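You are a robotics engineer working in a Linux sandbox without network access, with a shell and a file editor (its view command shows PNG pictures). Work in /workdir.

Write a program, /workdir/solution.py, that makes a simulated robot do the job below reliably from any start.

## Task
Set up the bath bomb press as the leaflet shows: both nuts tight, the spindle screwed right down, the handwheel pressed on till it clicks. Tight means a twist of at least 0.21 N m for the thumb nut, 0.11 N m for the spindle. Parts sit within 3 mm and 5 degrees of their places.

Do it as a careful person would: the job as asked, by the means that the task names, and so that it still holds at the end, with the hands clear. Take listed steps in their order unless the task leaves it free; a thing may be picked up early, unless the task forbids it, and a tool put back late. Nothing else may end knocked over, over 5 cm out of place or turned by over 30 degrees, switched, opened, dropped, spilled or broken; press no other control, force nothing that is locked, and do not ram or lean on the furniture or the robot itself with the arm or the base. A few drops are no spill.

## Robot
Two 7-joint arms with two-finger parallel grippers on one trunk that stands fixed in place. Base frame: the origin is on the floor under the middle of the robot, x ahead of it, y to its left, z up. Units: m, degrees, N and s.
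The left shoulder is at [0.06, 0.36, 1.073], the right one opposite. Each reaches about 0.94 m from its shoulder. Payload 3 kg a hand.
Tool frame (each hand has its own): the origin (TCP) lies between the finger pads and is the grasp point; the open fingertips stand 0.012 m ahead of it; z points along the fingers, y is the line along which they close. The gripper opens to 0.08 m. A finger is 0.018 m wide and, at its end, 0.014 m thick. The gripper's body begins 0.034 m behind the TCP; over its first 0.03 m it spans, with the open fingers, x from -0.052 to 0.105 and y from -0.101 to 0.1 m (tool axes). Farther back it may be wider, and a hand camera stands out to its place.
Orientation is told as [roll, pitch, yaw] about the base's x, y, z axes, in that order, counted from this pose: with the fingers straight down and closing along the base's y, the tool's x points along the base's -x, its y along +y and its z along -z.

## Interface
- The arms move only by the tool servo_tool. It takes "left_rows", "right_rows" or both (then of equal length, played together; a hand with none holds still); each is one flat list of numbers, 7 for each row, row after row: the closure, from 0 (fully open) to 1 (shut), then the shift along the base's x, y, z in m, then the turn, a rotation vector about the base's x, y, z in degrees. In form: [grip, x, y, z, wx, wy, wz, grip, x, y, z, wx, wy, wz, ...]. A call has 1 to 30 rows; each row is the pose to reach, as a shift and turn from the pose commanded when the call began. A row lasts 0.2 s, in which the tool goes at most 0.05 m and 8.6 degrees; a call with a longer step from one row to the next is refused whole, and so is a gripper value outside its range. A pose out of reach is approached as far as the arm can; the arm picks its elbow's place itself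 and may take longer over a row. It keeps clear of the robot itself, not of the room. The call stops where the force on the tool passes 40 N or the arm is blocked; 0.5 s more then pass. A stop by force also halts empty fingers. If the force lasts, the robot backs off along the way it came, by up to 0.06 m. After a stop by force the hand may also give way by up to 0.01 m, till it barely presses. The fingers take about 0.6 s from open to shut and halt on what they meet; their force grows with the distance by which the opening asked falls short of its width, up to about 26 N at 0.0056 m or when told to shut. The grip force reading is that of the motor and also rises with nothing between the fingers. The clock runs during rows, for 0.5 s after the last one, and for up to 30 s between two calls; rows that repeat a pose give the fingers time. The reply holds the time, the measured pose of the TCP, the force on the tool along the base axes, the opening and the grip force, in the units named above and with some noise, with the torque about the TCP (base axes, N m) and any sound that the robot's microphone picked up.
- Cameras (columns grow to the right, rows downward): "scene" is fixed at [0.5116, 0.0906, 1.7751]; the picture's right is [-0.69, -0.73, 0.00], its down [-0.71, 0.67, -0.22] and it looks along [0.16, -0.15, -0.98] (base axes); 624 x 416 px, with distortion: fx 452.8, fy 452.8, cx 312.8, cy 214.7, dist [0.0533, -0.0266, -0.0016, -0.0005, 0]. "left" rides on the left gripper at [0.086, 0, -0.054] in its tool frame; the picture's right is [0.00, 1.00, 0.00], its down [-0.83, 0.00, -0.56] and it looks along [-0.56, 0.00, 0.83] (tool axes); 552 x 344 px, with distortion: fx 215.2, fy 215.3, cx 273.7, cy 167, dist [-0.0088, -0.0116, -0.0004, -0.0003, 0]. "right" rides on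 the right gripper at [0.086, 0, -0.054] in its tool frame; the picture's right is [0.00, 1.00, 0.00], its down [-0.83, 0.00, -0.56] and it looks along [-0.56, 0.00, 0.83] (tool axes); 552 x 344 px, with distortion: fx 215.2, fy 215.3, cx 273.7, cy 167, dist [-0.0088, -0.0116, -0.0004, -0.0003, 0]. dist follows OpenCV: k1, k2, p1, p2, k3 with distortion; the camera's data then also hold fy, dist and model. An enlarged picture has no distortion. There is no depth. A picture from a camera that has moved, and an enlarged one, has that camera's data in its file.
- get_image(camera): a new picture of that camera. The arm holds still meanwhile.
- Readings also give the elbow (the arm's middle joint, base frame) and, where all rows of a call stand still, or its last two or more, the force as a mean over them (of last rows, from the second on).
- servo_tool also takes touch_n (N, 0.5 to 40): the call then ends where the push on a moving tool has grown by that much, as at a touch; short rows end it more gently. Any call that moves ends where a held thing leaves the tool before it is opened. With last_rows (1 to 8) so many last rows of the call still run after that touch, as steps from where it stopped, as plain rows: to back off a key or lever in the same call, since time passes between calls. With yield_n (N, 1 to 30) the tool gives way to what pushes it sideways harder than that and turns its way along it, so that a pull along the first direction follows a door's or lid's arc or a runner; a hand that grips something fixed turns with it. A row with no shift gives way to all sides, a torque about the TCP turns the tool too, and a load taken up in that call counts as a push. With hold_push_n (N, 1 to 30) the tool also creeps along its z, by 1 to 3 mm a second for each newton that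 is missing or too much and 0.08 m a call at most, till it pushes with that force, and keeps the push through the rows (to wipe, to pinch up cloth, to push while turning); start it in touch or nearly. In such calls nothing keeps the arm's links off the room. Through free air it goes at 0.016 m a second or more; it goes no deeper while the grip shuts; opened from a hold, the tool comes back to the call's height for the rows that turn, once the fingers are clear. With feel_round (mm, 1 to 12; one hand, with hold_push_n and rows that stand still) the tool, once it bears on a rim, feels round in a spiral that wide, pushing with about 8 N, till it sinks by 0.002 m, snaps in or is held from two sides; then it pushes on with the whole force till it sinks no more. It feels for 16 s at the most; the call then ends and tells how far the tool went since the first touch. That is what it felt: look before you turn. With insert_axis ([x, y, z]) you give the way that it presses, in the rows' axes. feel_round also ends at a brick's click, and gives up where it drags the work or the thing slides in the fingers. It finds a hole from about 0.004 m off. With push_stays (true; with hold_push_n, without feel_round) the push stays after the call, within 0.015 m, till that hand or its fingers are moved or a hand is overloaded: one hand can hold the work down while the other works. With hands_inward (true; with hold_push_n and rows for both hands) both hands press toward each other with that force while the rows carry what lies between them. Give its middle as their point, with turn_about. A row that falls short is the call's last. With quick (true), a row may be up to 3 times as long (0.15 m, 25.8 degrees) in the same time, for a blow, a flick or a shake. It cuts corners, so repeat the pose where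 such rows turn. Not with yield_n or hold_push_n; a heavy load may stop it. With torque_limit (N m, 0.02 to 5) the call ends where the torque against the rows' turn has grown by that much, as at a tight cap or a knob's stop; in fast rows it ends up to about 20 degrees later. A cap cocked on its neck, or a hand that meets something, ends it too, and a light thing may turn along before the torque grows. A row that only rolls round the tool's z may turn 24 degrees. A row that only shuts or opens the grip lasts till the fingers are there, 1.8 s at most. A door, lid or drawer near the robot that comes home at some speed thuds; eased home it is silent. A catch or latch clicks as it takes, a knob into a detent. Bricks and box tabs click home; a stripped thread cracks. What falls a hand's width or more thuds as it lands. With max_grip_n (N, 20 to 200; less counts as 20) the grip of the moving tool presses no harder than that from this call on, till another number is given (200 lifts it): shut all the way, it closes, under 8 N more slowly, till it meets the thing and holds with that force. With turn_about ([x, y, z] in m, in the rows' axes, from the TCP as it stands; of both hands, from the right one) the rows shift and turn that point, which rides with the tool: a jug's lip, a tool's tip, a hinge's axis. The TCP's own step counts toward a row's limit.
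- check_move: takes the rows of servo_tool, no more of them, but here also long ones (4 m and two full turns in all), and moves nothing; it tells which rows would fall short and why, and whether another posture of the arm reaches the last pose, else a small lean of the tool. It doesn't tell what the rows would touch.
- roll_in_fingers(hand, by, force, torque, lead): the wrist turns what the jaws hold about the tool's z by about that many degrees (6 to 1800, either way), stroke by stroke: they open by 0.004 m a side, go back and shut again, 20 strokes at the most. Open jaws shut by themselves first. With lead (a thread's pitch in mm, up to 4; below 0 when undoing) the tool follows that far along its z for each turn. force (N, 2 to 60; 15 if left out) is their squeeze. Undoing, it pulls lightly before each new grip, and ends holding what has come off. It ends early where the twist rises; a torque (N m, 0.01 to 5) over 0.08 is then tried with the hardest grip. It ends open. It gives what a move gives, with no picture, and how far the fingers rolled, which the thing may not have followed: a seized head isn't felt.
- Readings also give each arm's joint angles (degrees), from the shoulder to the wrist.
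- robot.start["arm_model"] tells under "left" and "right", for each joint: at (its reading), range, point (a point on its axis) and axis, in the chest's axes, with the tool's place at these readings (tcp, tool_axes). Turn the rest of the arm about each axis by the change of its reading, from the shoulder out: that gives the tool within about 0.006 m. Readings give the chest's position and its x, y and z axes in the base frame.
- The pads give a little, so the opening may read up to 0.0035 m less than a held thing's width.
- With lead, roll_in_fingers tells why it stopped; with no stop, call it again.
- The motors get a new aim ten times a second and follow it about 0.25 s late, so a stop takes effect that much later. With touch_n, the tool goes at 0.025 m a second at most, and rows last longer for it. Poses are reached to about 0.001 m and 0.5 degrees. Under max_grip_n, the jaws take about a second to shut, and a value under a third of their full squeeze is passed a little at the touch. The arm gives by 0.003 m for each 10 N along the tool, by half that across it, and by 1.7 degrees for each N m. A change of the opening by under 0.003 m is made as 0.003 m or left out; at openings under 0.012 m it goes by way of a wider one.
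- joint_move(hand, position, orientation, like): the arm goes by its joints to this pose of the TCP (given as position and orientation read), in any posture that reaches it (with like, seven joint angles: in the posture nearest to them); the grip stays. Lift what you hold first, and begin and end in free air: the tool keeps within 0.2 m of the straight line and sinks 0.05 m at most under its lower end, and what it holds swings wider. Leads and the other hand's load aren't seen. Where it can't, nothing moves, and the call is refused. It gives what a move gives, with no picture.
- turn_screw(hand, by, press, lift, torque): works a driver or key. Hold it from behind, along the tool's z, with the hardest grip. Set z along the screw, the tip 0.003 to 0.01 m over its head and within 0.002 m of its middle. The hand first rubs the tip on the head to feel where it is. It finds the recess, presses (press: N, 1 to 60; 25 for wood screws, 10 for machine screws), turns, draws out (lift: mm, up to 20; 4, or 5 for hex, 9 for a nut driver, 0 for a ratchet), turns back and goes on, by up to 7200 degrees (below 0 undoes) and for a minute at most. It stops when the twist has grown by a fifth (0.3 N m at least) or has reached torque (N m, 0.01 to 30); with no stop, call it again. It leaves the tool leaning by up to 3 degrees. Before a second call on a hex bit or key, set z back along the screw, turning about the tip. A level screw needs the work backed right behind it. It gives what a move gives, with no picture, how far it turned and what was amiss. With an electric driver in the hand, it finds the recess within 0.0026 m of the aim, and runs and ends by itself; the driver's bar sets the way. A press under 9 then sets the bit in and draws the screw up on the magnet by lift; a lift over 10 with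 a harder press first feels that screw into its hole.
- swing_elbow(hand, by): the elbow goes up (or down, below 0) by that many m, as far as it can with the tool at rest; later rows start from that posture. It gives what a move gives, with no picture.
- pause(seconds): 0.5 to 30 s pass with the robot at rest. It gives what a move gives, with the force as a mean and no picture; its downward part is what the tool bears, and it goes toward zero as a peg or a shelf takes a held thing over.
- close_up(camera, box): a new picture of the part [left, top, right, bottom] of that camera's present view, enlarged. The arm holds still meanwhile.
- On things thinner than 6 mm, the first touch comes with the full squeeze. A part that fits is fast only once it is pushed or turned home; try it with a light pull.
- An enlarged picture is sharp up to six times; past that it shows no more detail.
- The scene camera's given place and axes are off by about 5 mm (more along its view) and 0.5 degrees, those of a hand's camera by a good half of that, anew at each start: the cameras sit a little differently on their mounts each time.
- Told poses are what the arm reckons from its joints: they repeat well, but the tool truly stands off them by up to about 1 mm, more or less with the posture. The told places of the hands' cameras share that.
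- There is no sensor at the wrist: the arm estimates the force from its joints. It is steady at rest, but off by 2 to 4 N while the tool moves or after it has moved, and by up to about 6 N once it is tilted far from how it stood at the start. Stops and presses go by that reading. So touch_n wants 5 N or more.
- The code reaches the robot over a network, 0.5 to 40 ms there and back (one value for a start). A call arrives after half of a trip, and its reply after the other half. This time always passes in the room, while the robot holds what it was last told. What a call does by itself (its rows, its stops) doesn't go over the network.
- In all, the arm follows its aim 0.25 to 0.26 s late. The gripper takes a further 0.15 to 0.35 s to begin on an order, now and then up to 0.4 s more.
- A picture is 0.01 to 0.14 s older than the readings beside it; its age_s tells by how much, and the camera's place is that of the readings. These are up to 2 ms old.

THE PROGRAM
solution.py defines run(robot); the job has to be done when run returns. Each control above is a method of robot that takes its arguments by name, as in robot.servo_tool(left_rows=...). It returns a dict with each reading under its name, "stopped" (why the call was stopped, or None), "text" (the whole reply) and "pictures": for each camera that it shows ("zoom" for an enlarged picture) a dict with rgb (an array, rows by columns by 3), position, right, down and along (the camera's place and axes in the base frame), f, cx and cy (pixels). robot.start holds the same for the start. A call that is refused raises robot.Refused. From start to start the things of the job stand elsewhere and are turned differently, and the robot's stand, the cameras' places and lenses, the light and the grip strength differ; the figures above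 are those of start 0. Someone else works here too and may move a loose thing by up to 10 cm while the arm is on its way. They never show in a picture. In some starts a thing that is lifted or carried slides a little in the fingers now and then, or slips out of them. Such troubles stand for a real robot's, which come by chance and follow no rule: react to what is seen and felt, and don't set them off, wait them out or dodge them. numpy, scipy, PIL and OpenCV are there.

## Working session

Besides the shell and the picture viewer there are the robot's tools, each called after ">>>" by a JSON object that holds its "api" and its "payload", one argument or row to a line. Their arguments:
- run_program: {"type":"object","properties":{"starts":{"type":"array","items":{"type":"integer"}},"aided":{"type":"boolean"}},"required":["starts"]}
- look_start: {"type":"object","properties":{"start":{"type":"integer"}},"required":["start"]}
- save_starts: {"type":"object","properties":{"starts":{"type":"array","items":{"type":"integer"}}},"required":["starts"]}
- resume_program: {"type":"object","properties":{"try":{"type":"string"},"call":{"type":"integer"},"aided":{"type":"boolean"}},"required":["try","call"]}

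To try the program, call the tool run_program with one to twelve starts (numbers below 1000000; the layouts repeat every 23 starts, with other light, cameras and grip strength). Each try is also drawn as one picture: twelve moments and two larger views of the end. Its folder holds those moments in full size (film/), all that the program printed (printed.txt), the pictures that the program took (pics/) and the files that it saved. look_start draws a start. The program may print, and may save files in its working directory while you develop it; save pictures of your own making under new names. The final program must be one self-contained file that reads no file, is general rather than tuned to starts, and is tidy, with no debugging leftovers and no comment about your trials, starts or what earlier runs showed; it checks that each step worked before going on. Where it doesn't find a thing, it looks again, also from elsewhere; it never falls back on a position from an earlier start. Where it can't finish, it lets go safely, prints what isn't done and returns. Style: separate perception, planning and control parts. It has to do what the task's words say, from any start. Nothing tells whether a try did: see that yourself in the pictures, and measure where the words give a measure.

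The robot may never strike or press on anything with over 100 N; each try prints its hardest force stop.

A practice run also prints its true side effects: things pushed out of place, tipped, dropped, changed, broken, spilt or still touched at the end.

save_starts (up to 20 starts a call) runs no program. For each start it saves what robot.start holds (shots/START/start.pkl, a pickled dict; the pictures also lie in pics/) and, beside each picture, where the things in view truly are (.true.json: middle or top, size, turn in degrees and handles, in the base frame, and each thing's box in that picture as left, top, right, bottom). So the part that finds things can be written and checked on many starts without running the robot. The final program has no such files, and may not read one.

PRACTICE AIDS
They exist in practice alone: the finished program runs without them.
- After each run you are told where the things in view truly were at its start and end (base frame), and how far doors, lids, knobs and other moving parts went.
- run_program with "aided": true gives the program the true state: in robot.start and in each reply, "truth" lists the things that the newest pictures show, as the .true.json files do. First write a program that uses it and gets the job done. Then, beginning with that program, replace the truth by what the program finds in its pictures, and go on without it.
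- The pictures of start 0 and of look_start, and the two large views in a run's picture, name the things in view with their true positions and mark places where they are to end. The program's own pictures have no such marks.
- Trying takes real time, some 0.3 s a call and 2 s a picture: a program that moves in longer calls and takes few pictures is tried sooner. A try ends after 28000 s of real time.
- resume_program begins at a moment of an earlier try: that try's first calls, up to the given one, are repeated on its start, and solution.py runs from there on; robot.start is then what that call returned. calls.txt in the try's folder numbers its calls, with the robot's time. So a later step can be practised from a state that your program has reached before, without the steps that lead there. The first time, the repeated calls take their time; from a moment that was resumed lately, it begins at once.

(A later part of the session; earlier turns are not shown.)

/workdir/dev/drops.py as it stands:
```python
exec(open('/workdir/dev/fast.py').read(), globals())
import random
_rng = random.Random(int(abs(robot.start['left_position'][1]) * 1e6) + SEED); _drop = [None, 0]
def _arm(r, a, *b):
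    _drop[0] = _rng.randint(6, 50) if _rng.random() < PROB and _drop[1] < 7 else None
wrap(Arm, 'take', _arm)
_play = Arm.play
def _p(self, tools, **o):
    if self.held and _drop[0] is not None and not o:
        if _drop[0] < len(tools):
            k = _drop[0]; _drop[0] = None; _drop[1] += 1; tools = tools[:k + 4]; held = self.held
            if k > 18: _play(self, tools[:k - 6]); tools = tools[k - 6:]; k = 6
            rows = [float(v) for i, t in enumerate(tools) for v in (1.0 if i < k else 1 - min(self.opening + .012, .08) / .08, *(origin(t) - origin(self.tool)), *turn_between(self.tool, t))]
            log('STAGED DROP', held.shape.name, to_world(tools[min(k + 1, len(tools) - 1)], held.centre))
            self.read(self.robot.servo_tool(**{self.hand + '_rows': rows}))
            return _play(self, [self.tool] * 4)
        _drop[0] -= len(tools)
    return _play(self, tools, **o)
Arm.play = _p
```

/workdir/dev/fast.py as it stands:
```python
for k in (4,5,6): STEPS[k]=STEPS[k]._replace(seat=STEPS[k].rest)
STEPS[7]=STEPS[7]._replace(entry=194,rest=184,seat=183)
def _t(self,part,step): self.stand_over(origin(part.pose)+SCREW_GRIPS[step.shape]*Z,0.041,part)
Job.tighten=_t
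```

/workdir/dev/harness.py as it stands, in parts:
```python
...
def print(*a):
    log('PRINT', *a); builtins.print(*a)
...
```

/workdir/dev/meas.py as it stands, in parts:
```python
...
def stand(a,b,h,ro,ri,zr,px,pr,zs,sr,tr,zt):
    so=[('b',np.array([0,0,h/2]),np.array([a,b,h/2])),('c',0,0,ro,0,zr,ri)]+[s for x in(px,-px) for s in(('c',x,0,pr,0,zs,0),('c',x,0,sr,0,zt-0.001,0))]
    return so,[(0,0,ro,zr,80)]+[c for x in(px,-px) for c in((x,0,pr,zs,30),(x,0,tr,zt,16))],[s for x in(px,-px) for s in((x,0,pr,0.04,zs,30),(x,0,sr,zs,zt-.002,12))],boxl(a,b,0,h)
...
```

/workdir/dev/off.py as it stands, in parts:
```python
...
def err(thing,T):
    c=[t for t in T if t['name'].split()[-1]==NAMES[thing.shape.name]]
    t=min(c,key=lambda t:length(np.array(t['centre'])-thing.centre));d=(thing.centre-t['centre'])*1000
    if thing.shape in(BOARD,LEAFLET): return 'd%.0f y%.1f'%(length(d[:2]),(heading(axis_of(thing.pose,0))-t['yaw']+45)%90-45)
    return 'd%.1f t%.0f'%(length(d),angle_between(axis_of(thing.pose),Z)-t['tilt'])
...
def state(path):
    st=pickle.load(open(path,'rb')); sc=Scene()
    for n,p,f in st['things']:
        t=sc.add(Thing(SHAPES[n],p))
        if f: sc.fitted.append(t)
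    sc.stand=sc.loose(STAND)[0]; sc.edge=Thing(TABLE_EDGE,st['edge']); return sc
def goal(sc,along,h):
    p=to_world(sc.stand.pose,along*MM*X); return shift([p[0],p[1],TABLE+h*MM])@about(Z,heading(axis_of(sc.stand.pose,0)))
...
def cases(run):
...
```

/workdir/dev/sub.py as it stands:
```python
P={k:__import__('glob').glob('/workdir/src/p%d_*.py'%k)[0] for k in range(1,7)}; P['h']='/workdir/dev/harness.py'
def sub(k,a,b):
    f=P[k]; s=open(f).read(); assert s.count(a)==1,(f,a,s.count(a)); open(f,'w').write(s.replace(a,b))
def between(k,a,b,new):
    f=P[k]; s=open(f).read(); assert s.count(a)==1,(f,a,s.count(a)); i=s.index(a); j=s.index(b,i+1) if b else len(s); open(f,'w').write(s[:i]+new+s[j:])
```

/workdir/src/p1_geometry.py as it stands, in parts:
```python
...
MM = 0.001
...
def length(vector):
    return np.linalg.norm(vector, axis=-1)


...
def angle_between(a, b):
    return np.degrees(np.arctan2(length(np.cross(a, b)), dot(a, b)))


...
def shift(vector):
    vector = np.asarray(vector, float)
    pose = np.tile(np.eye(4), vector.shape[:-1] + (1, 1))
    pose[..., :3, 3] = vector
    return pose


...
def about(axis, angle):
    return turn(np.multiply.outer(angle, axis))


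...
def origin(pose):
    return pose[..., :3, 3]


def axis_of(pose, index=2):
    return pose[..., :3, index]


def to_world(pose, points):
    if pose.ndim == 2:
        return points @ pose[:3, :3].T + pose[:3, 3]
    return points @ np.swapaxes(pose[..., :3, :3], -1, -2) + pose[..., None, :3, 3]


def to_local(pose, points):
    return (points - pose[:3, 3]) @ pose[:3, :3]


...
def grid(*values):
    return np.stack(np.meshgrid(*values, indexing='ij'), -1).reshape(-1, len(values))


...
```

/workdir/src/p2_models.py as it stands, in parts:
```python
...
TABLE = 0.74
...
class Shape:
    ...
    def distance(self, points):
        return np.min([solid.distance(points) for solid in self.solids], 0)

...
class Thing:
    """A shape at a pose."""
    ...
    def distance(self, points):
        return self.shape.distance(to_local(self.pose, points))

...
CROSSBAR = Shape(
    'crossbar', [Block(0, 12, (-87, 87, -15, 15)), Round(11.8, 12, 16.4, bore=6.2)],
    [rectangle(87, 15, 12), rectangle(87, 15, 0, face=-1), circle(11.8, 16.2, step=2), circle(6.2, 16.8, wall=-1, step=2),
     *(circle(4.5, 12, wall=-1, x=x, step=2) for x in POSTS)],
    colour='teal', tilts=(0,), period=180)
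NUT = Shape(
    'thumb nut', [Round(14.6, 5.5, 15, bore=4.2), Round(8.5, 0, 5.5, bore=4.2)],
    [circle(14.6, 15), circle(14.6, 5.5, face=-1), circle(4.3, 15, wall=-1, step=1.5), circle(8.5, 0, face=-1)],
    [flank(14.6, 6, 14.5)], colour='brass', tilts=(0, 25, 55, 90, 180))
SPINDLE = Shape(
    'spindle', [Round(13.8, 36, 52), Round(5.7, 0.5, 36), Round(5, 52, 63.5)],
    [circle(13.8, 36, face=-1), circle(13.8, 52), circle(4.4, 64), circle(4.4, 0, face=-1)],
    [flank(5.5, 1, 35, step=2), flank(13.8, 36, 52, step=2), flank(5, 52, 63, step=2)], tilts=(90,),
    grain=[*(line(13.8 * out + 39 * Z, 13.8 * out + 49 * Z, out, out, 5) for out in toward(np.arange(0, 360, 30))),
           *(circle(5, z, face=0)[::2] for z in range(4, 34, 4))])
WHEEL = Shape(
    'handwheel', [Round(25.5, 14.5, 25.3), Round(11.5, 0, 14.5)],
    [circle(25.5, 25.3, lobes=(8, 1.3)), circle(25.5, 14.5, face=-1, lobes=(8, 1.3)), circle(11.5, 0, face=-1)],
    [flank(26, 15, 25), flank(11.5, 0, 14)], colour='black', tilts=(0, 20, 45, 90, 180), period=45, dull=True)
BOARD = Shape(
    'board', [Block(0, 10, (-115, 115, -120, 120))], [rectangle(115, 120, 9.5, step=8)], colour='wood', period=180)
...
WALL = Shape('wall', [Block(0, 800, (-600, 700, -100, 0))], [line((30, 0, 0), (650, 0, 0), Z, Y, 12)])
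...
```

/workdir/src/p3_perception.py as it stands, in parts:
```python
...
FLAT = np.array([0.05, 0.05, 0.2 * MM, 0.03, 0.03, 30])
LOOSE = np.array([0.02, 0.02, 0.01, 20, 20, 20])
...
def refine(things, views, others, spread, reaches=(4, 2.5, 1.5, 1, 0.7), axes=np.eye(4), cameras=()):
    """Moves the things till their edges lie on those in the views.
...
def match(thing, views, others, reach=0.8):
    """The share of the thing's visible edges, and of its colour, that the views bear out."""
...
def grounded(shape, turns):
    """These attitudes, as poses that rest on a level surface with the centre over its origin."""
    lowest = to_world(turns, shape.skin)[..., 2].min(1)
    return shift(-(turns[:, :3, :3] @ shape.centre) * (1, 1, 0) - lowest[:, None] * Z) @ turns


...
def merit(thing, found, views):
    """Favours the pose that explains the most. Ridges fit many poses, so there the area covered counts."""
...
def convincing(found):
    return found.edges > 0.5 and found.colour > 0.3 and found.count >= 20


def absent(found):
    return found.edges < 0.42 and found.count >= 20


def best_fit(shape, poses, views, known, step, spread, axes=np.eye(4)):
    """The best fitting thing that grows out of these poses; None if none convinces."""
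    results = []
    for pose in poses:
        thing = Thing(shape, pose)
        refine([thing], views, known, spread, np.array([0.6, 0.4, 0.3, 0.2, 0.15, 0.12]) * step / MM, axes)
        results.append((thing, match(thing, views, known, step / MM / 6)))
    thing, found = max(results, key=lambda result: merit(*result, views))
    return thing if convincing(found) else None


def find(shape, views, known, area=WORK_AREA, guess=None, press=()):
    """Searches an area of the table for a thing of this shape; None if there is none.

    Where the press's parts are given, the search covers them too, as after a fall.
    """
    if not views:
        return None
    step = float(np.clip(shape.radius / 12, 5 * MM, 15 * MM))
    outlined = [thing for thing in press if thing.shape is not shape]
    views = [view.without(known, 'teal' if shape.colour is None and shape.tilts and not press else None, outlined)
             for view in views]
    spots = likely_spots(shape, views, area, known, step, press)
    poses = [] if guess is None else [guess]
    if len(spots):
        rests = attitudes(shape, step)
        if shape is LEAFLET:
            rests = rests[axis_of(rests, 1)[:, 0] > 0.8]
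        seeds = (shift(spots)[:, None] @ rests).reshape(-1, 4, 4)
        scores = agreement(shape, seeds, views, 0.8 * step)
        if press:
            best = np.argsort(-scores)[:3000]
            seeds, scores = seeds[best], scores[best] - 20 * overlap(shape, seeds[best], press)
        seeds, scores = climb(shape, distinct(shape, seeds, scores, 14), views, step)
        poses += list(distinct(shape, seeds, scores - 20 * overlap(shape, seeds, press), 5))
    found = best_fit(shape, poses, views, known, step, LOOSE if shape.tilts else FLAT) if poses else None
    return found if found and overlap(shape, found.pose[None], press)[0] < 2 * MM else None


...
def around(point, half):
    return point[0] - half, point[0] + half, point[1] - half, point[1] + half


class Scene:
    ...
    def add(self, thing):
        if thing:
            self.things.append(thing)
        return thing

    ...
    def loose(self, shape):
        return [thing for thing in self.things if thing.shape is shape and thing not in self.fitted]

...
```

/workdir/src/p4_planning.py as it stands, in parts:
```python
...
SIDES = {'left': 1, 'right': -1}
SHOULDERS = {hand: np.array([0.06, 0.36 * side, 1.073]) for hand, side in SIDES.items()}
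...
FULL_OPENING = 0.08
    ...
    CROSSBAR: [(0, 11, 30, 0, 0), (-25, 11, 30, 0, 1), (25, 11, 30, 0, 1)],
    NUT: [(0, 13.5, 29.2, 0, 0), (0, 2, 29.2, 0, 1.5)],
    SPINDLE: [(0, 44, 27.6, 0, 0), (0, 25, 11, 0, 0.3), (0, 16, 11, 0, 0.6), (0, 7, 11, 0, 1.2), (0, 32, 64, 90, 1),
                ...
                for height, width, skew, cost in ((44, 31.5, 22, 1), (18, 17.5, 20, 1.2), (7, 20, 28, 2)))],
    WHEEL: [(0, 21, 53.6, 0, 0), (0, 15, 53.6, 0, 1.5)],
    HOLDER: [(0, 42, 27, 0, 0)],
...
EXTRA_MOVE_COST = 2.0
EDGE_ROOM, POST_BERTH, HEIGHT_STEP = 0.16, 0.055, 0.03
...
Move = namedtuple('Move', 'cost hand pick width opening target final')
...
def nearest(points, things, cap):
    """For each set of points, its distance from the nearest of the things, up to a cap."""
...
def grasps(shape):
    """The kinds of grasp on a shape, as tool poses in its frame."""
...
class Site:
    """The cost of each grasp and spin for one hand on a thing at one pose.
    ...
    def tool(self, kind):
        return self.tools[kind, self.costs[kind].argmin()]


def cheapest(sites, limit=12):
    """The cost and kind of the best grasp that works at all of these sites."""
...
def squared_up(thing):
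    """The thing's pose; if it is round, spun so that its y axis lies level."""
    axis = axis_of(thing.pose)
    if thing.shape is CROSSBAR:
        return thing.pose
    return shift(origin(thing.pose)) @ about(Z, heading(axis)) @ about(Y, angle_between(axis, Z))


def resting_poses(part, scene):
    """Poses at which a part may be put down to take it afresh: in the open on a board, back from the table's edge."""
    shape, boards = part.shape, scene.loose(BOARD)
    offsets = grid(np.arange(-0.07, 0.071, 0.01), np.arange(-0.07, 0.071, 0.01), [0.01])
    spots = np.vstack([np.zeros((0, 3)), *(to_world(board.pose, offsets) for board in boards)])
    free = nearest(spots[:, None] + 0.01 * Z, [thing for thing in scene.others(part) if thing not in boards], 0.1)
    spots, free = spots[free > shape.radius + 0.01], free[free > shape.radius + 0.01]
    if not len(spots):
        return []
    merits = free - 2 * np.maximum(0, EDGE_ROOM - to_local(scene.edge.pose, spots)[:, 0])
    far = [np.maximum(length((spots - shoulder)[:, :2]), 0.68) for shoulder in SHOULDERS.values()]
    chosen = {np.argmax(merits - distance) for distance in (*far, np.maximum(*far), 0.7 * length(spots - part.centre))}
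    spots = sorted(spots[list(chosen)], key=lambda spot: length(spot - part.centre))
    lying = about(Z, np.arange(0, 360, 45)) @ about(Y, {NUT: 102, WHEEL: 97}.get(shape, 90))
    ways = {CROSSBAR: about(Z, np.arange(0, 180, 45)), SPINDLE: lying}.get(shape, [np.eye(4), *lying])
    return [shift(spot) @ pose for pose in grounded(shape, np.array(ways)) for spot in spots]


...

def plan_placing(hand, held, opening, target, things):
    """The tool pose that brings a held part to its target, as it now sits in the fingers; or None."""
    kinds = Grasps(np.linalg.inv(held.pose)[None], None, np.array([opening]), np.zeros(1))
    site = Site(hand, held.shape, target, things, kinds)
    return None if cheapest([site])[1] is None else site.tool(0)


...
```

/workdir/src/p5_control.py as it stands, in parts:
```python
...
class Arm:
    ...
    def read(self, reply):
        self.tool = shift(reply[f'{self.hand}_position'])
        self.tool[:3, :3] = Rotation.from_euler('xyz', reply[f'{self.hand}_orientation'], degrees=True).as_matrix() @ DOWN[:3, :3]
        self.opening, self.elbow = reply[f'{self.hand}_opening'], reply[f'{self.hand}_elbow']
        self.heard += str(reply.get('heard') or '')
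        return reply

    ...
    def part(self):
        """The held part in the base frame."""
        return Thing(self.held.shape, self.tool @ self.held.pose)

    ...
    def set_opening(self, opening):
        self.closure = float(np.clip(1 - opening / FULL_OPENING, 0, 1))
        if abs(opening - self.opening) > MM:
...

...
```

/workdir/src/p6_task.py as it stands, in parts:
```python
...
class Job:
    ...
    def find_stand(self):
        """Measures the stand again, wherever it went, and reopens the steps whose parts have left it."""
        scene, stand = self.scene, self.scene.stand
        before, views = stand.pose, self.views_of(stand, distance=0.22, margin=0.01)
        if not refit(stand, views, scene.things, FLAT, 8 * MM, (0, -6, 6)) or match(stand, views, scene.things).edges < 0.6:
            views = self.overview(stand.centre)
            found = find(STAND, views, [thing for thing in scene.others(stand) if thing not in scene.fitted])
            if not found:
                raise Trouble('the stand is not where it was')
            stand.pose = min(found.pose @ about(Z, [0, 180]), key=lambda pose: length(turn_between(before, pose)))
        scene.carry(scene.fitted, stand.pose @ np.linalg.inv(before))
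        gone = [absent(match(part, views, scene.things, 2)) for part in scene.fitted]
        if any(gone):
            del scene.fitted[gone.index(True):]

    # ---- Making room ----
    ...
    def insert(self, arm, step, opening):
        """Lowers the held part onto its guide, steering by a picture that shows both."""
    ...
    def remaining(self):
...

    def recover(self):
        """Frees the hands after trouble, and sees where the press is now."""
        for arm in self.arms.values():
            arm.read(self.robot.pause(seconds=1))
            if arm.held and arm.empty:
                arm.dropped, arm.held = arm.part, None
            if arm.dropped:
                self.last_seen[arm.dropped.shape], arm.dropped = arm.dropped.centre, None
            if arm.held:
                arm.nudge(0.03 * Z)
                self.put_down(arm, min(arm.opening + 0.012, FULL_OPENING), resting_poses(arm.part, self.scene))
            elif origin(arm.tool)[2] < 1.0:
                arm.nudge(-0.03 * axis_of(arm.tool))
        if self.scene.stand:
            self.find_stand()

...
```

>>> {"api": "run_program", "payload": {
  "starts": [9,0],
  "aided": true
}}

```text
start 9: the program ran to its end; ended at 910 s after 526 calls; force stops 0; side effects: none; picture: runs/029_start9/film.png
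truly, at the start (base frame, m): press stand middle [0.719, -0.001, 0.822], turned -64.0 degrees; pink mold cup middle [0.643, 0.24, 0.766], turned 81.0 degrees; mold sleeve middle [0.688, 0.426, 0.769], turned -8.0 degrees; purple plunger middle [0.872, 0.156, 0.782], turned -22.0 degrees; crossbar middle [0.76, -0.279, 0.768], turned -94.0 degrees; thumb nut middle [0.71, -0.189, 0.757], turned 46.0 degrees; thumb nut middle [0.704, -0.268, 0.757], turned -84.0 degrees; spindle middle [0.812, -0.228, 0.764], turned -117.0 degrees; black handwheel middle [0.837, -0.339, 0.763], turned -94.0 degrees; parts board middle [0.755, 0.276, 0.745], turned -87.0 degrees; parts board middle [0.76, -0.279, 0.765], turned -94.0 degrees
truly, at the end (base frame, m): press stand middle [0.719, -0.001, 0.822], turned -64.0 degrees; pink mold cup middle [0.719, -0.001, 0.77], turned 83.0 degrees; mold sleeve middle [0.72, -0.001, 0.789], turned -19.0 degrees; purple plunger middle [0.72, -0.001, 0.823], turned 58.0 degrees; crossbar middle [0.719, 0.0, 0.883], turned -63.0 degrees; thumb nut middle [0.687, 0.064, 0.902], turned 36.0 degrees; thumb nut middle [0.751, -0.065, 0.902], turned -40.0 degrees; spindle middle [0.719, 0.0, 0.902], turned -15.0 degrees; black handwheel middle [0.719, 0.0, 0.936], turned -101.0 degrees
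Trouble: the thumb nut slipped out of the fingers.
Trouble: the spindle slipped out of the fingers.
Trouble: the spindle slipped out of the fingers.
Trouble: the handwheel has been moved.
The press is set up.

start 0: the program ran to its end; ended at 858 s after 527 calls; force stops 0; side effects: none; picture: runs/029_start0/film.png
truly, at the start (base frame, m): press stand middle [0.711, -0.065, 0.822], turned -177.0 degrees; pink mold cup middle [0.589, 0.139, 0.756], turned -39.0 degrees; mold sleeve middle [0.761, 0.291, 0.779], turned -10.0 degrees; purple plunger middle [0.795, 0.118, 0.787], turned 138.0 degrees; crossbar middle [0.758, -0.325, 0.768], turned -90.0 degrees; thumb nut middle [0.675, -0.245, 0.757], turned 42.0 degrees; thumb nut middle [0.705, -0.322, 0.757], turned -19.0 degrees; spindle middle [0.869, -0.299, 0.764], turned 73.0 degrees; black handwheel middle [0.826, -0.43, 0.763], turned -16.0 degrees; parts board middle [0.733, 0.211, 0.745], turned -85.0 degrees; parts board middle [0.758, -0.325, 0.765], turned -90.0 degrees
truly, at the end (base frame, m): press stand middle [0.7, -0.072, 0.822], turned -177.0 degrees; pink mold cup middle [0.699, -0.072, 0.77], turned -57.0 degrees; mold sleeve middle [0.7, -0.072, 0.789], turned -21.0 degrees; purple plunger middle [0.795, 0.118, 0.787], turned 138.0 degrees; crossbar middle [0.758, -0.325, 0.768], turned -90.0 degrees; thumb nut middle [0.675, -0.245, 0.757], turned 42.0 degrees; thumb nut middle [0.705, -0.322, 0.757], turned -19.0 degrees; spindle middle [0.869, -0.299, 0.764], turned 73.0 degrees; black handwheel middle [0.826, -0.43, 0.763], turned -16.0 degrees
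Trouble: the sleeve slipped out of the fingers.
Trouble: the cup is nowhere to be seen.
Trouble: the cup is nowhere to be seen.
Trouble: the cup is nowhere to be seen.
Not done: cup in the ring, sleeve over the cup, plunger in the sleeve, crossbar on the posts, first thumb nut tight, second thumb nut tight, spindle screwed down, handwheel pressed on.
```

```bash
cd /workdir; grep -B2 -A12 "STAGED" runs/029_start0/log.txt | cut -c1-190; echo; grep -E "STAGED|gauge|NO side|plan |Trouble|creep touched" runs/029_start9/log.txt | cut -c1-190 | sed -n '9,$p'
```

```text
  223/ 185 #126    refine in pick sleeve [0.7618 0.2911 0.7793] t0 ERR [0.8 0.1 0.3] t0 by [ 0.2 -0.   0. ] e0.81 c1.00 n197 o25 
  228/ 189 #128     take p [0.7615 0.2903 0.7972] lean 0.4 open 0.0590 bottom 10.8
  234/ 198 #130 STAGED DROP sleeve [ 0.7    -0.0736  0.8295]
  238/ 201 #132 PRINT Trouble: the sleeve slipped out of the fingers.
  251/ 211 #141    refit True stand [ 0.7006 -0.0714  0.8219] t0 ERR [ 0.6  0.6 -0.1] t0 e0.64 c0.74 n747 o26
  251/ 211 #141   find_stand fitted 0
  259/ 218 #146    refit False cup [ 0.7006 -0.0717  0.7683] t0 ERR [ 1.6  0.3 -1.7] t0 e0.40 c0.19 n329 o27
  259/ 218 #146   sits False [ 0.3442 -1.2099  0.2436]
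  267/ 225 #152    find cup None e0.40 c0.46 n196 o28
  281/ 236 #161    find cup None e0.32 c0.31 n459 o29
  294/ 247 #170    find cup None e0.46 c0.32 n354 o30
  310/ 259 #179    find cup None e0.25 c0.30 n312 o31
  331/ 275 #189    find cup None e0.38 c0.66 n331 o32
  342/ 284 #197    find cup None e0.30 c0.47 n462 o33
  354/ 295 #206    find  cup [ 0.7448 -0.043   0.779 ] t90 ERR [45.8 29.   9. ] t0 e0.51 c0.32 n329 o34

  236/ 225 #139    gauge plunger [0.7213 0.0003 0.8692] t1 ERR [0.3 0.3 1.2] t0 e0.77 c1.00 n73 slid [ 1.1 -0.3  0.4] [-0.2 -0.6 -0.3] o30
  242/ 233 #143     creep touched True p [ 0.7169 -0.0028  0.849 ] lean 53.2 open 0.0211 bottom 47.3 short [ 0.3  0.6 -4.3]
  273/ 258 #161   plan crossbar right cost 0.3 lean 0 w30/40 final True
  289/ 283 #170    gauge crossbar [0.7189 0.0002 0.9278] t0 ERR [-0.1  0.2 -0.2] t0 e0.81 c0.75 n170 slid [-0.   0.1  0.3] [ 0.1 -0.  -0. ] o35
  293/ 292 #172     creep touched False p [0.7181 0.0002 0.8861] lean 0.2 open 0.0299 bottom 135.1 short [-0.2  0.1 -3.1]
  317/ 314 #188   plan thumb nut right cost 0.1 lean 1 w29/39 final True
  344/ 345 #204    gauge thumb nut [0.6866 0.0644 0.9279] t0 ERR [-0.4 -0.6 -0.1] t1 e0.81 c0.95 n120 slid [0.8 0.4 0.1] [0.1 0.6 0. ] o41
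  349/ 353 #208     creep touched False p [0.6871 0.0635 0.9102] lean 0.6 open 0.0284 bottom 154.8 short [ 0.   0.4 -3.3]
  381/ 377 #228   plan thumb nut right cost 0.0 lean 2 w29/39 final True
  395/ 388 #236 STAGED DROP thumb nut [ 0.7154 -0.2135  0.8075]
  399/ 391 #238 PRINT Trouble: the thumb nut slipped out of the fingers.
  432/ 419 #260   plan thumb nut right cost 0.1 lean 2 w29/39 final True
  458/ 448 #276    gauge thumb nut [ 0.75   -0.0659  0.9271] t1 ERR [-1.   0.1  0.1] t2 e0.81 c0.98 n118 slid [-0.5 -0.5  0.1] [-0.2 -1.6 -0. ] o51
  462/ 455 #280     creep touched False p [ 0.7504 -0.0659  0.9111] lean 1.3 open 0.0288 bottom 154.9 short [ 0.3  0.1 -3.4]
  495/ 493 #300   plan spindle right cost 1.2 lean 0 w64/74 final False
  529/ 523 #310     creep touched True p [ 0.6948 -0.2049  0.7672] lean 1.7 open 0.0635 bottom 23.8 short [-0.6  0.3 -4.3]
  539/ 532 #317   plan spindle left cost 2.6 lean 44 w28/38 final True
  564/ 551 #328 STAGED DROP spindle [ 0.6967 -0.1731  0.8569]
  568/ 556 #330 PRINT Trouble: the spindle slipped out of the fingers.
  611/ 591 #356   plan spindle left cost 2.5 lean 45 w28/38 final True
  640/ 615 #367 STAGED DROP spindle [ 0.7    -0.0493  0.9807]
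  644/ 619 #369 PRINT Trouble: the spindle slipped out of the fingers.
  689/ 655 #398   plan spindle right cost 2.4 lean 45 w28/38 final True
  734/ 703 #421    gauge spindle [0.7192 0.0003 0.94  ] t1 ERR [ 0.2 -0.7 -0. ] t2 e0.73 c1.00 n212 slid [-0.7 -0.5 -0.7] [ 0.6 -0.6 -0.6] o68
  739/ 713 #425     creep touched False p [ 0.7168 -0.0043  0.9172] lean 44.6 open 0.0270 bottom 130.0 short [-0.2  0.5 -2.9]
  779/ 744 #446   plan handwheel right cost 0.1 lean 8 w54/64 final True
  786/ 749 #451 PRINT Trouble: the handwheel has been moved.
  833/ 787 #480   plan handwheel right cost 0.0 lean 2 w54/64 final True
  857/ 814 #495    gauge handwheel [0.7174 0.0011 0.961 ] t0 ERR [-0.6  0.1  0. ] t3 e0.74 c1.00 n123 slid [0.2 0.2 0.2] [-0.3  0.  -0. ] o79
  862/ 822 #499     creep touched False p [0.7193 0.001  0.9444] lean 0.3 open 0.0527 bottom 184.0 short [-1.  0. -3.]
  883/ 840 #510     creep touched True p [0.7183 0.0005 0.9618] lean 0.1 open 0.0000 short [-0.1 -0.4 -5.7]
```

```bash
cd /workdir; cat > /tmp/e.py <<'EOF'
import sys; sys.path.insert(0,'dev')
from sub import *
sub(6,"""        gone = [absent(match(part, views, scene.things, 2)) for part in scene.fitted]
        if any(gone):
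            del scene.fitted[gone.index(True):]
""","""        self.review(views)

    def review(self, views):
        \"\"\"Reopens the last steps if their parts have left the press, and aren't just hidden by a fallen one.\"\"\"
        scene = self.scene

        def last_is_gone():
            return scene.fitted and absent(match(scene.fitted[-1], views, scene.things, 2))

        if last_is_gone() and self.remaining:
            shape = self.remaining[0].shape
            lost = len(scene.loose(shape)) < sum(step.shape is shape for step in self.remaining)
            if lost and scene.add(find(shape, views, scene.things, around(scene.stand.centre, 0.15), press=scene.press)):
                return
        while last_is_gone():
            scene.fitted.pop()
""")
sub(6,'"""Measures the stand again, wherever it went, and reopens the steps whose parts have left it."""','"""Measures the stand again, wherever it went, and checks the parts on it."""')
EOF
python /tmp/e.py; ./build EXTRA=dev/drops.py ATTEMPTS=4 SEED=1
```

```text
(no output)
```

>>> {"api": "run_program", "payload": {
  "starts": [0,6,7,5],
  "aided": true
}}

```text
start 0: the program ran to its end; ended at 744 s after 411 calls; force stops 0; side effects: none; picture: runs/030_start0/film.png
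truly, at the start (base frame, m): press stand middle [0.711, -0.065, 0.822], turned -177.0 degrees; pink mold cup middle [0.589, 0.139, 0.756], turned -39.0 degrees; mold sleeve middle [0.761, 0.291, 0.779], turned -10.0 degrees; purple plunger middle [0.795, 0.118, 0.787], turned 138.0 degrees; crossbar middle [0.758, -0.325, 0.768], turned -90.0 degrees; thumb nut middle [0.675, -0.245, 0.757], turned 42.0 degrees; thumb nut middle [0.705, -0.322, 0.757], turned -19.0 degrees; spindle middle [0.869, -0.299, 0.764], turned 73.0 degrees; black handwheel middle [0.826, -0.43, 0.763], turned -16.0 degrees; parts board middle [0.733, 0.211, 0.745], turned -85.0 degrees; parts board middle [0.758, -0.325, 0.765], turned -90.0 degrees
truly, at the end (base frame, m): press stand middle [0.7, -0.072, 0.822], turned -177.0 degrees; pink mold cup middle [0.699, -0.071, 0.77], turned -56.0 degrees; mold sleeve middle [0.699, -0.071, 0.789], turned -17.0 degrees; purple plunger middle [0.698, -0.071, 0.823], turned -25.0 degrees; crossbar middle [0.7, -0.072, 0.883], turned -177.0 degrees; thumb nut middle [0.762, -0.147, 0.747], turned 167.0 degrees; thumb nut middle [0.771, -0.068, 0.902], turned 32.0 degrees; spindle middle [0.852, -0.293, 0.764], turned 163.0 degrees; black handwheel middle [0.826, -0.43, 0.763], turned -16.0 degrees
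Trouble: the sleeve slipped out of the fingers.
Trouble: the plunger slipped out of the fingers.
Trouble: the thumb nut has been moved.
Trouble: the thumb nut slipped out of the fingers.
Trouble: there is no way to take the thumb nut.
Trouble: there is no way to take the thumb nut.
Trouble: there is no way to take the thumb nut.
Not done: second thumb nut tight, spindle screwed down, handwheel pressed on.

start 6: the program ran to its end; ended at 1114 s after 611 calls; force stops 0; side effects: none; picture: runs/030_start6/film.png
truly, at the start (base frame, m): press stand middle [0.755, -0.008, 0.822], turned -116.0 degrees; pink mold cup middle [0.619, 0.223, 0.761], turned 17.0 degrees; mold sleeve middle [0.725, 0.377, 0.779], turned -120.0 degrees; purple plunger middle [0.815, 0.174, 0.787], turned -139.0 degrees; crossbar middle [0.758, -0.283, 0.768], turned -95.0 degrees; thumb nut middle [0.669, -0.218, 0.757], turned 71.0 degrees; thumb nut middle [0.695, -0.303, 0.757], turned 72.0 degrees; spindle middle [0.852, -0.275, 0.764], turned -23.0 degrees; black handwheel middle [0.851, -0.4, 0.763], turned 108.0 degrees; parts board middle [0.762, 0.284, 0.745], turned -88.0 degrees; parts board middle [0.758, -0.283, 0.765], turned -95.0 degrees
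truly, at the end (base frame, m): press stand middle [0.688, -0.028, 0.822], turned -113.0 degrees; pink mold cup middle [0.688, -0.028, 0.77], turned 41.0 degrees; mold sleeve middle [0.688, -0.028, 0.789], turned -172.0 degrees; purple plunger middle [0.689, -0.028, 0.823], turned 176.0 degrees; crossbar middle [0.688, -0.027, 0.883], turned -113.0 degrees; thumb nut middle [0.715, 0.039, 0.902], turned 166.0 degrees; thumb nut middle [0.66, -0.094, 0.902], turned 25.0 degrees; spindle middle [0.689, -0.027, 0.902], turned 162.0 degrees; black handwheel middle [0.815, -0.576, 0.767], turned 105.0 degrees
Trouble: the thumb nut slipped out of the fingers.
Trouble: the thumb nut slipped out of the fingers.
Trouble: the thumb nut slipped out of the fingers.
Trouble: the spindle slipped out of the fingers.
Trouble: the right arm stopped: stopped in row 4 (right hand): the held thing left the tool; the commanded pose is now the measured one.
Trouble: the handwheel slipped out of the fingers.
Trouble: there is no way to take the handwheel.
Trouble: there is no way to take the handwheel.
Trouble: there is no way to take the handwheel.
Not done: handwheel pressed on.

start 7: the program ran to its end; ended at 1314 s after 746 calls; force stops 0; side effects: none; picture: runs/030_start7/film.png
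truly, at the start (base frame, m): press stand middle [0.694, 0.052, 0.822], turned -3.0 degrees; pink mold cup middle [0.594, 0.303, 0.756], turned -31.0 degrees; mold sleeve middle [0.804, 0.439, 0.779], turned 156.0 degrees; purple plunger middle [0.817, 0.244, 0.787], turned 165.0 degrees; crossbar middle [0.756, -0.237, 0.768], turned -93.0 degrees; thumb nut middle [0.629, -0.156, 0.75], turned -144.0 degrees; thumb nut middle [0.679, -0.273, 0.757], turned -93.0 degrees; spindle middle [0.882, -0.184, 0.756], turned -13.0 degrees; black handwheel middle [0.819, -0.338, 0.763], turned 86.0 degrees; parts board middle [0.756, -0.237, 0.765], turned -93.0 degrees; parts board middle [0.751, 0.358, 0.745], turned -94.0 degrees
truly, at the end (base frame, m): press stand middle [0.674, 0.004, 0.822], turned -4.0 degrees; pink mold cup middle [0.674, 0.004, 0.77], turned -34.0 degrees; mold sleeve middle [0.673, 0.004, 0.789], turned 121.0 degrees; purple plunger middle [0.673, 0.004, 0.823], turned 152.0 degrees; crossbar middle [0.674, 0.004, 0.883], turned 176.0 degrees; thumb nut middle [0.602, 0.009, 0.902], turned 166.0 degrees; thumb nut middle [0.746, -0.001, 0.902], turned -122.0 degrees; spindle middle [0.674, 0.004, 0.902], turned 16.0 degrees; black handwheel middle [0.674, 0.006, 0.947], turned -139.0 degrees
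Trouble: the crossbar slipped out of the fingers.
Trouble: the thumb nut slipped out of the fingers.
Trouble: the spindle slipped out of the fingers.
Trouble: the spindle slipped out of the fingers.
Trouble: the spindle slipped out of the fingers.
Trouble: the handwheel slipped out of the fingers.
Trouble: the handwheel did not click.
Trouble: the handwheel did not click.
Trouble: the handwheel did not click.
Not done: handwheel pressed on.

start 5: the program ran to its end; ended at 1183 s after 653 calls; force stops 0; side effects: none; picture: runs/030_start5/film.png
truly, at the start (base frame, m): press stand middle [0.751, 0.046, 0.822], turned -109.0 degrees; pink mold cup middle [0.622, 0.234, 0.762], turned 12.0 degrees; mold sleeve middle [0.77, 0.468, 0.774], turned -158.0 degrees; purple plunger middle [0.802, 0.132, 0.766], turned 163.0 degrees; crossbar middle [0.753, -0.216, 0.768], turned -86.0 degrees; thumb nut middle [0.629, -0.153, 0.757], turned 0.0 degrees; thumb nut middle [0.69, -0.266, 0.757], turned -19.0 degrees; spindle middle [0.805, -0.222, 0.764], turned 21.0 degrees; black handwheel middle [0.849, -0.294, 0.763], turned 55.0 degrees; parts board middle [0.753, -0.216, 0.765], turned -86.0 degrees; parts board middle [0.758, 0.325, 0.745], turned -90.0 degrees
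truly, at the end (base frame, m): press stand middle [0.654, 0.025, 0.822], turned -114.0 degrees; pink mold cup middle [0.654, 0.024, 0.77], turned 22.0 degrees; mold sleeve middle [0.653, 0.024, 0.789], turned -158.0 degrees; purple plunger middle [0.653, 0.024, 0.823], turned -47.0 degrees; crossbar middle [0.655, 0.025, 0.883], turned -114.0 degrees; thumb nut middle [0.625, -0.041, 0.902], turned -22.0 degrees; thumb nut middle [0.684, 0.09, 0.902], turned -12.0 degrees; spindle middle [0.655, 0.025, 0.902], turned -36.0 degrees; black handwheel middle [0.655, 0.025, 0.936], turned 95.0 degrees
Trouble: the plunger slipped out of the fingers.
Trouble: the spindle slipped out of the fingers.
Trouble: the spindle slipped out of the fingers.
Trouble: the spindle slipped out of the fingers.
The press is set up.
```

```bash
cd /workdir; f() { sed -E "s/stopped in row [0-9]* \([a-z]* hand\): //; s/; cp now lies.*//; s/ +/ /g" | cut -c1-170; }; tac runs/030_start0/log.txt | sed '/STAGED/q' | tac | head -8 | f; echo; grep -B5 -A2 "right arm stopped" runs/030_start6/log.txt | f; tac runs/030_start6/log.txt | sed '/STAGED/q' | tac | head -9 | f; echo; tac runs/030_start7/log.txt | sed '/STAGED/q' | tac | head -16 | f; grep -h STAGED runs/030_start*/log.txt | f | cut -d' ' -f5- | tr '\n' ';'
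```

```text
 620/ 631 #353 STAGED DROP thumb nut [ 0.6517 -0.1615 0.8811]
 622/ 634 #354 . servo_tool {} heard: thud
 624/ 635 #355 PRINT Trouble: the thumb nut slipped out of the fingers.
 640/ 648 #366 refit True stand [ 0.7 -0.0728 0.8219] t0 ERR [-0. -0.8 -0.1] t0 e0.75 c0.83 n477 o57
 640/ 648 #366 find_stand fitted 5
 652/ 657 #374 find thumb nut [ 0.7631 -0.1485 0.7469] t178 ERR [ 1.1 -1.5 -0.1] t180 e0.78 c0.90 n217 o58
 659/ 663 #379 find thumb nut [ 0.7622 -0.148 0.7474] t179 ERR [ 0.2 -1. 0.4] t180 e0.79 c0.92 n168 o59
 659/ 674 #379 plan thumb nut None

 805/ 778 #442 refine in steadied stand [ 0.6861 -0.0255 0.8223] t0 ERR [-1.9 2.5 0.3] t0 by [-0. -0. 0.] e0.35 c1.00 n142 o66 [array([-0.96, -2.17, -1.6 , -0.01, 0.06, -
 805/ 779 #442 gauge spindle [ 0.6861 -0.0285 0.9384] t1 ERR [ 0.1 -0.5 0.4] t1 e0.62 c1.00 n229 slid [0.3 0.7 0.5] [ 0.2 -0.8 -0.2] o67
 807/ 780 #443 STAGED DROP spindle [ 0.685 -0.0258 0.929 ]
 810/ 785 #445 PRINT Trouble: the spindle slipped out of the fingers.
 814/ 794 #448 . servo_tool {} the held thing left the tool; cp is now the measured one
 814/ 794 #448 PRINT Trouble: the right arm stopped: the held thing left the tool; the commanded pose is now the measured one.
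 831/ 807 #459 refit True stand [ 0.6879 -0.0276 0.8222] t0 ERR [-0.1 0.4 0.2] t0 e0.66 c0.81 n450 o68
 831/ 807 #459 find_stand fitted 6
 807/ 780 #443 STAGED DROP spindle [ 0.685 -0.0258 0.929 ]
 810/ 785 #445 PRINT Trouble: the spindle slipped out of the fingers.
 814/ 794 #448 . servo_tool {} the held thing left the tool; cp is now the measured one
 814/ 794 #448 PRINT Trouble: the right arm stopped: the held thing left the tool; the commanded pose is now the measured one.
 831/ 807 #459 refit True stand [ 0.6879 -0.0276 0.8222] t0 ERR [-0.1 0.4 0.2] t0 e0.66 c0.81 n450 o68
 831/ 807 #459 find_stand fitted 6
 839/ 813 #464 refit True spindle [ 0.689 -0.027 0.9034] t1 ERR [-0. 0. 1.4] t0 e0.77 c1.00 n179 o69
 839/ 813 #464 sits True [1.5923 1.3722 0.7718]
 847/ 818 #469 DONE 7

 1083/1012 #614 STAGED DROP handwheel [ 0.687 -0.0734 0.9631]
 1084/1015 #615 . servo_tool {} heard: thud
 1086/1016 #616 PRINT Trouble: the handwheel slipped out of the fingers.
 1100/1026 #625 refit True stand [0.6735 0.0027 0.822 ] t0 ERR [-0.5 -1.3 0. ] t0 e0.72 c0.82 n449 o87
 1100/1026 #625 find_stand fitted 7
 1114/1038 #634 find handwheel [ 0.6963 -0.0673 0.7498] t20 ERR [ 0.3 2.7 -12.2] t160 e0.77 c0.98 n152 o88
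 1127/1047 #640 find handwheel [ 0.6956 -0.0668 0.7503] t20 ERR [ -0.4 3.2 -11.7] t160 e0.74 c0.99 n125 o89
 1127/1051 #640 plan handwheel right cost 1.3 lean 13 w54/64 final True
 1137/1058 #645 refine in pick handwheel [ 0.6957 -0.0668 0.7505] t21 ERR [ -0.3 3.2 -11.5] t160 by [ 0.1 -0. 0.2] e0.78 c0.97 n63 o90 
 1143/1063 #647 take p [ 0.6955 -0.0715 0.7664] lean 14.2 open 0.0522 bottom -1.3
 1150/1072 #651 creep touched False p [0.6736 0.0028 0.9775] lean 7.4 open 0.0522 bottom 208.3 short [-0.6 -0.2 0.7]
 1150/1073 #652 refine in measure_grip spindle [0.6728 0.0019 0.9029] t0 ERR [-0.2 -1.1 0.9] t0 by [0.3 0.4 0. ] e0.74 c1.00 n52 o91 
 1158/1082 #657 refine in steadied stand [0.6738 0.0031 0.822 ] t0 ERR [-0.2 -0.9 0. ] t0 by [ 0. 0. -0.] e0.43 c1.00 n102 o92 [array([ 0.66, 1.11, -1.8 , 0.01, -0.2 , 0.
 1158/1082 #657 gauge handwheel [0.6724 0.0013 0.9608] t1 ERR [ -0.6 -1.7 -12.2] t178 e0.61 c0.99 n131 slid [0.5 0.1 0.3] [0.1 0.7 0. ] o93
 1163/1088 #661 creep touched False p [0.6736 0.004 0.9522] lean 6.5 open 0.0522 bottom 182.8 short [ 0.1 -0.8 -1.8]
 1174/1098 #668 refit True handwheel [0.6725 0.0033 0.935 ] t2 ERR [ -0.5 -1.7 -12. ] t180 e0.84 c1.00 n129 o94
STAGED DROP sleeve [ 0.7004 -0.0732 0.8295];STAGED DROP plunger [ 0.7009 -0.0707 0.8976];STAGED DROP thumb nut [ 0.6517 -0.1615 0.8811];STAGED DROP plunger [0.7816 0.1591 0.8899];STAGED DROP spindle [ 0.7899 -0.2328 0.8097];STAGED DROP spindle [ 0.6715 -0.0988 0.865 ];STAGED DROP spindle [ 0.6922 -0.2501 0.8782];STAGED DROP thumb nut [ 0.6678 -0.1417 0.9422];STAGED DROP thumb nut [ 0.66 -0.0937 0.9275];STAGED DROP spindle [ 0.685 -0.0258 0.929 ];STAGED DROP thumb nut [0.6013 0.0089 0.9175];STAGED DROP spindle [ 0.7775 -0.2097 0.8189];STAGED DROP spindle [ 0.7293 -0.2065 0.8436];DROP handwheel [ 0.687 -0.0734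 0.9631];
```

```bash
cd /workdir; cat > /tmp/e.py <<'EOF'
import sys; sys.path.insert(0,'dev')
from sub import *
between(3,"def best_fit(","def find(shape",'''def unrest(thing, known):
    """How far a part floats over, or sinks into, whatever it could rest on."""
    points = to_world(thing.pose, thing.shape.skin)
    return abs(min([points[:, 2].min() - TABLE, *(other.distance(points).min() for other in known)]))


def best_fit(shape, poses, views, known, step, spread, axes=np.eye(4), resting=False):
    """The best fitting thing that grows out of these poses; None if none convinces."""
    def grown(pose):
        thing = Thing(shape, pose)
        refine([thing], views, known, spread, np.array([0.6, 0.4, 0.3, 0.2, 0.15, 0.12]) * step / MM, axes)
        found = match(thing, views, known, step / MM / 6)
        doubt = 0.5 * max(0, unrest(thing, known) / MM - 3) if resting else 0
        return merit(thing, found, views) - doubt, thing, found

    _, thing, found = best = max(map(grown, poses), key=lambda fit: fit[0])
    if resting and shape in (NUT, WHEEL):
        disc = shape.solids[0]
        flipped = thing.pose @ shift((disc.low + disc.high) * Z) @ about(X, 180)
        _, thing, found = max(best, grown(flipped), key=lambda fit: fit[0])
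    return thing if convincing(found) else None


''')
sub(3,"""    found = best_fit(shape, poses, views, known, step, LOOSE if shape.tilts else FLAT) if poses else None
""","""    found = poses and best_fit(shape, poses, views, known, step, LOOSE if shape.tilts else FLAT, resting=bool(shape.tilts))
""")
sub(4,"(0, 2, 29.2, 0, 1.5)],","(0, 2, 29.2, 0, 1.5), (0, 7.5, 15, 90, 2)],")
sub(4,"(0, 15, 53.6, 0, 1.5)],","(0, 15, 53.6, 0, 1.5), (0, 12.7, 25.3, 90, 2)],")
between(4,"def resting_poses(","def plan_placing(",'''def resting_spots(part, scene):
    """Places to put a part down: in the open on a board, back from the table's edge, the nearest first."""
    boards = scene.loose(BOARD)
    offsets = grid(np.arange(-0.07, 0.071, 0.01), np.arange(-0.07, 0.071, 0.01), [0.01])
    spots = np.vstack([np.zeros((0, 3)), *(to_world(board.pose, offsets) for board in boards)])
    free = nearest(spots[:, None] + 0.01 * Z, [thing for thing in scene.others(part) if thing not in boards], 0.1)
    spots, free = spots[free > part.shape.radius + 0.01], free[free > part.shape.radius + 0.01]
    if not len(spots):
        return []
    merits = free - 2 * np.maximum(0, EDGE_ROOM - to_local(scene.edge.pose, spots)[:, 0])
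    far = [np.maximum(length((spots - shoulder)[:, :2]), 0.68) for shoulder in SHOULDERS.values()]
    chosen = {np.argmax(merits - distance) for distance in (*far, np.maximum(*far), 0.7 * length(spots - part.centre))}
    return sorted(spots[list(chosen)], key=lambda spot: length(spot - part.centre))


def resting_poses(part, scene, tilt=None):
    """Poses at which a part may be put down to take it afresh: upright or on its side, unless a tilt is given."""
    shape, spots = part.shape, resting_spots(part, scene)
    ways = about(Z, np.arange(0, 360, 45)) @ about(Y, {NUT: 102, WHEEL: 97}.get(shape, 90) if tilt is None else tilt)
    if shape is CROSSBAR:
        ways = about(Z, np.arange(0, 180, 45))
    elif tilt is None and shape is not SPINDLE:
        ways = np.array([np.eye(4), *ways])
    return [shift(spot) @ pose for pose in grounded(shape, ways) for spot in spots]


def plan_move(part, goal, scene):
    """The next move that brings a part toward its goal, directly or by way of rests, or else into the open; or None."""
    kinds, others = grasps(part.shape), scene.others(part)

    def sites(pose):
        return {hand: Site(hand, part.shape, pose, others, kinds) for hand in SIDES}

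    def link(first, second, limit):
        return min((cheapest([first[hand], second[hand]], limit) + (hand,) for hand in SIDES), key=lambda option: option[0])

    def first_move(ends, target, limit):
        cost, kind, hand = link(picks, ends, limit)
        return None if kind is None else Move(
            cost, hand, picks[hand].tool(kind), kinds.widths[kind], kinds.openings[kind], target, target is goal)

    picks = sites(squared_up(part))
    if all(cheapest([site])[1] is None for site in picks.values()):
        return None
    best, move, stops = 18, None, []
    for target in (goal, *resting_poses(part, scene)):
        standing = axis_of(target)[2] > 0.9
        toll = 0
        if target is not goal:
            way, turned = length(origin(target) - origin(part.pose)), angle_between(axis_of(target), axis_of(part.pose))
            toll = EXTRA_MOVE_COST * (1 if standing or part.shape is SPINDLE else 2) + 4 * way + turned / 200
        if stops and best < toll + 1:
            continue
        ends = sites(target)
        onward = min((toll + rest + link(ends, stop, best - toll - rest)[0] for stop, rest in stops), default=0)
        if standing and len(stops) < 3 and np.isfinite(onward):
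            stops.append((ends, onward))
        if better := first_move(ends, target, best - onward):
            best, move = better.cost + onward, better
    if move is None:
        tilt = 90 * round(angle_between(axis_of(part.pose), Z) / 90)
        targets = (target for target in resting_poses(part, scene, tilt) if length(origin(target) - part.centre) > 0.05)
        move = next(filter(None, (first_move(sites(target), target, 12) for target in targets)), None)
    return move


''')
sub(6,"""            elif origin(arm.tool)[2] < 1.0:
""","""            elif origin(arm.tool)[2] < 1.0:
                arm.set_opening(min(arm.opening + 0.008 * (arm.closure == 1), FULL_OPENING))
""")
EOF
python /tmp/e.py
cat > /tmp/t5.py <<'EOF'
exec(open('/workdir/dev/off.py').read())
def rep(tag,part,g,sc):
    t=time.time(); m=plan_move(part,g,sc)
    print(tag,part.centre, m and '%s cost %.1f lean %.0f w%.0f final %s -> %s tilt %.0f turn %.0f'%(m.hand,m.cost,angle_between(axis_of(m.pick),-Z),m.width*1e3,m.final,origin(m.target),angle_between(axis_of(m.target),Z),angle_between(axis_of(m.target),axis_of(part.pose))),'%.1fs'%(time.time()-t),flush=True)
    return m
for run,st,o,al,h in (('030_start0',5,59,-72,154.5),('030_start6',7,None,0,184),('030_start7',7,88,0,184),('030_start7',7,89,0,184))[int(sys.argv[1])::2]:
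    C=[c for c in cases(run) if c['kind']=='find']; c=[c for c in C if c['o']==o][0] if o else C[-1]
    sc=state('/workdir/runs/%s/state_%d.pkl'%(run,st)); S=c['S']
    sc.things=[t for t in sc.things if t.shape is not S or t in sc.fitted]
    a=c['args'][:2]
    if o==89: a=[a[0],a[1]]
    p=find(S,c['V'](),sc.things,*a); print(run,err(p,c['truth']),'unrest',unrest(p,sc.things),'wall',origin(sc.loose(WALL)[0].pose)); sc.add(p)
    if o==89: continue
    for i in range(4):
        m=rep(run,p,goal(sc,al if S is WHEEL else 72*np.sign(1),h),sc)
        if not m or m.final: break
        p.pose=m.target
EOF
(python /tmp/t5.py 0 > /tmp/a.txt 2>&1 &  python /tmp/t5.py 1 > /tmp/b.txt 2>&1; wait); cat /tmp/a.txt /tmp/b.txt
```

```text
030_start0 d1.1 t-1 unrest 0.0003128939244524398 wall [ 0.5477 -0.684   0.74  ]
030_start0 [ 0.7622 -0.148   0.7474] right cost 1.8 lean 7 w29 final False -> [ 0.6988 -0.256   0.7647] tilt 180 turn 1 14.5s
030_start0 [ 0.6988 -0.256   0.7572] right cost 4.8 lean 45 w29 final False -> [0.709  0.1313 0.7667] tilt 102 turn 78 12.3s
030_start0 [0.709  0.1386 0.7652] left cost 3.1 lean 42 w29 final True -> [ 0.6284 -0.0772  0.8945] tilt 0 turn 102 0.3s
030_start7 d7.6 t-124 unrest 0.002381458034402595 wall [ 0.5507 -0.58    0.74  ]
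030_start7 [ 0.6964 -0.0685  0.7546] right cost 1.0 lean 15 w54 final True -> [0.6735 0.0031 0.924 ] tilt 0 turn 36 1.8s
030_start6 d1.7 t-1 unrest 0.002291825247870971 wall [ 0.5458 -0.636   0.74  ]
030_start6 [ 0.8165 -0.5755  0.7677] right cost 3.5 lean 53 w25 final False -> [ 0.7511 -0.3674  0.7781] tilt 97 turn 60 4.6s
030_start6 [ 0.7422 -0.3585  0.7765] right cost 2.8 lean 37 w54 final True -> [ 0.6879 -0.0276  0.924 ] tilt 0 turn 97 0.3s
030_start7 d2.8 t0 unrest 0.003284410902708066 wall [ 0.5507 -0.58    0.74  ]
```

```bash
cd /workdir; cat > /tmp/e.py <<'EOF'
import sys; sys.path.insert(0,'dev')
from sub import *
sub(2,"tilts=(0, 25, 55, 90, 180)","tilts=(0, 25, 55, 90, 155, 180)")
sub(2,"tilts=(0, 20, 45, 90, 180), period=45","tilts=(0, 20, 45, 90, 160, 180), period=45")
EOF
python /tmp/e.py; ./build EXTRA=dev/drops.py ATTEMPTS=5 SEED=2
```

```text
(no output)
```

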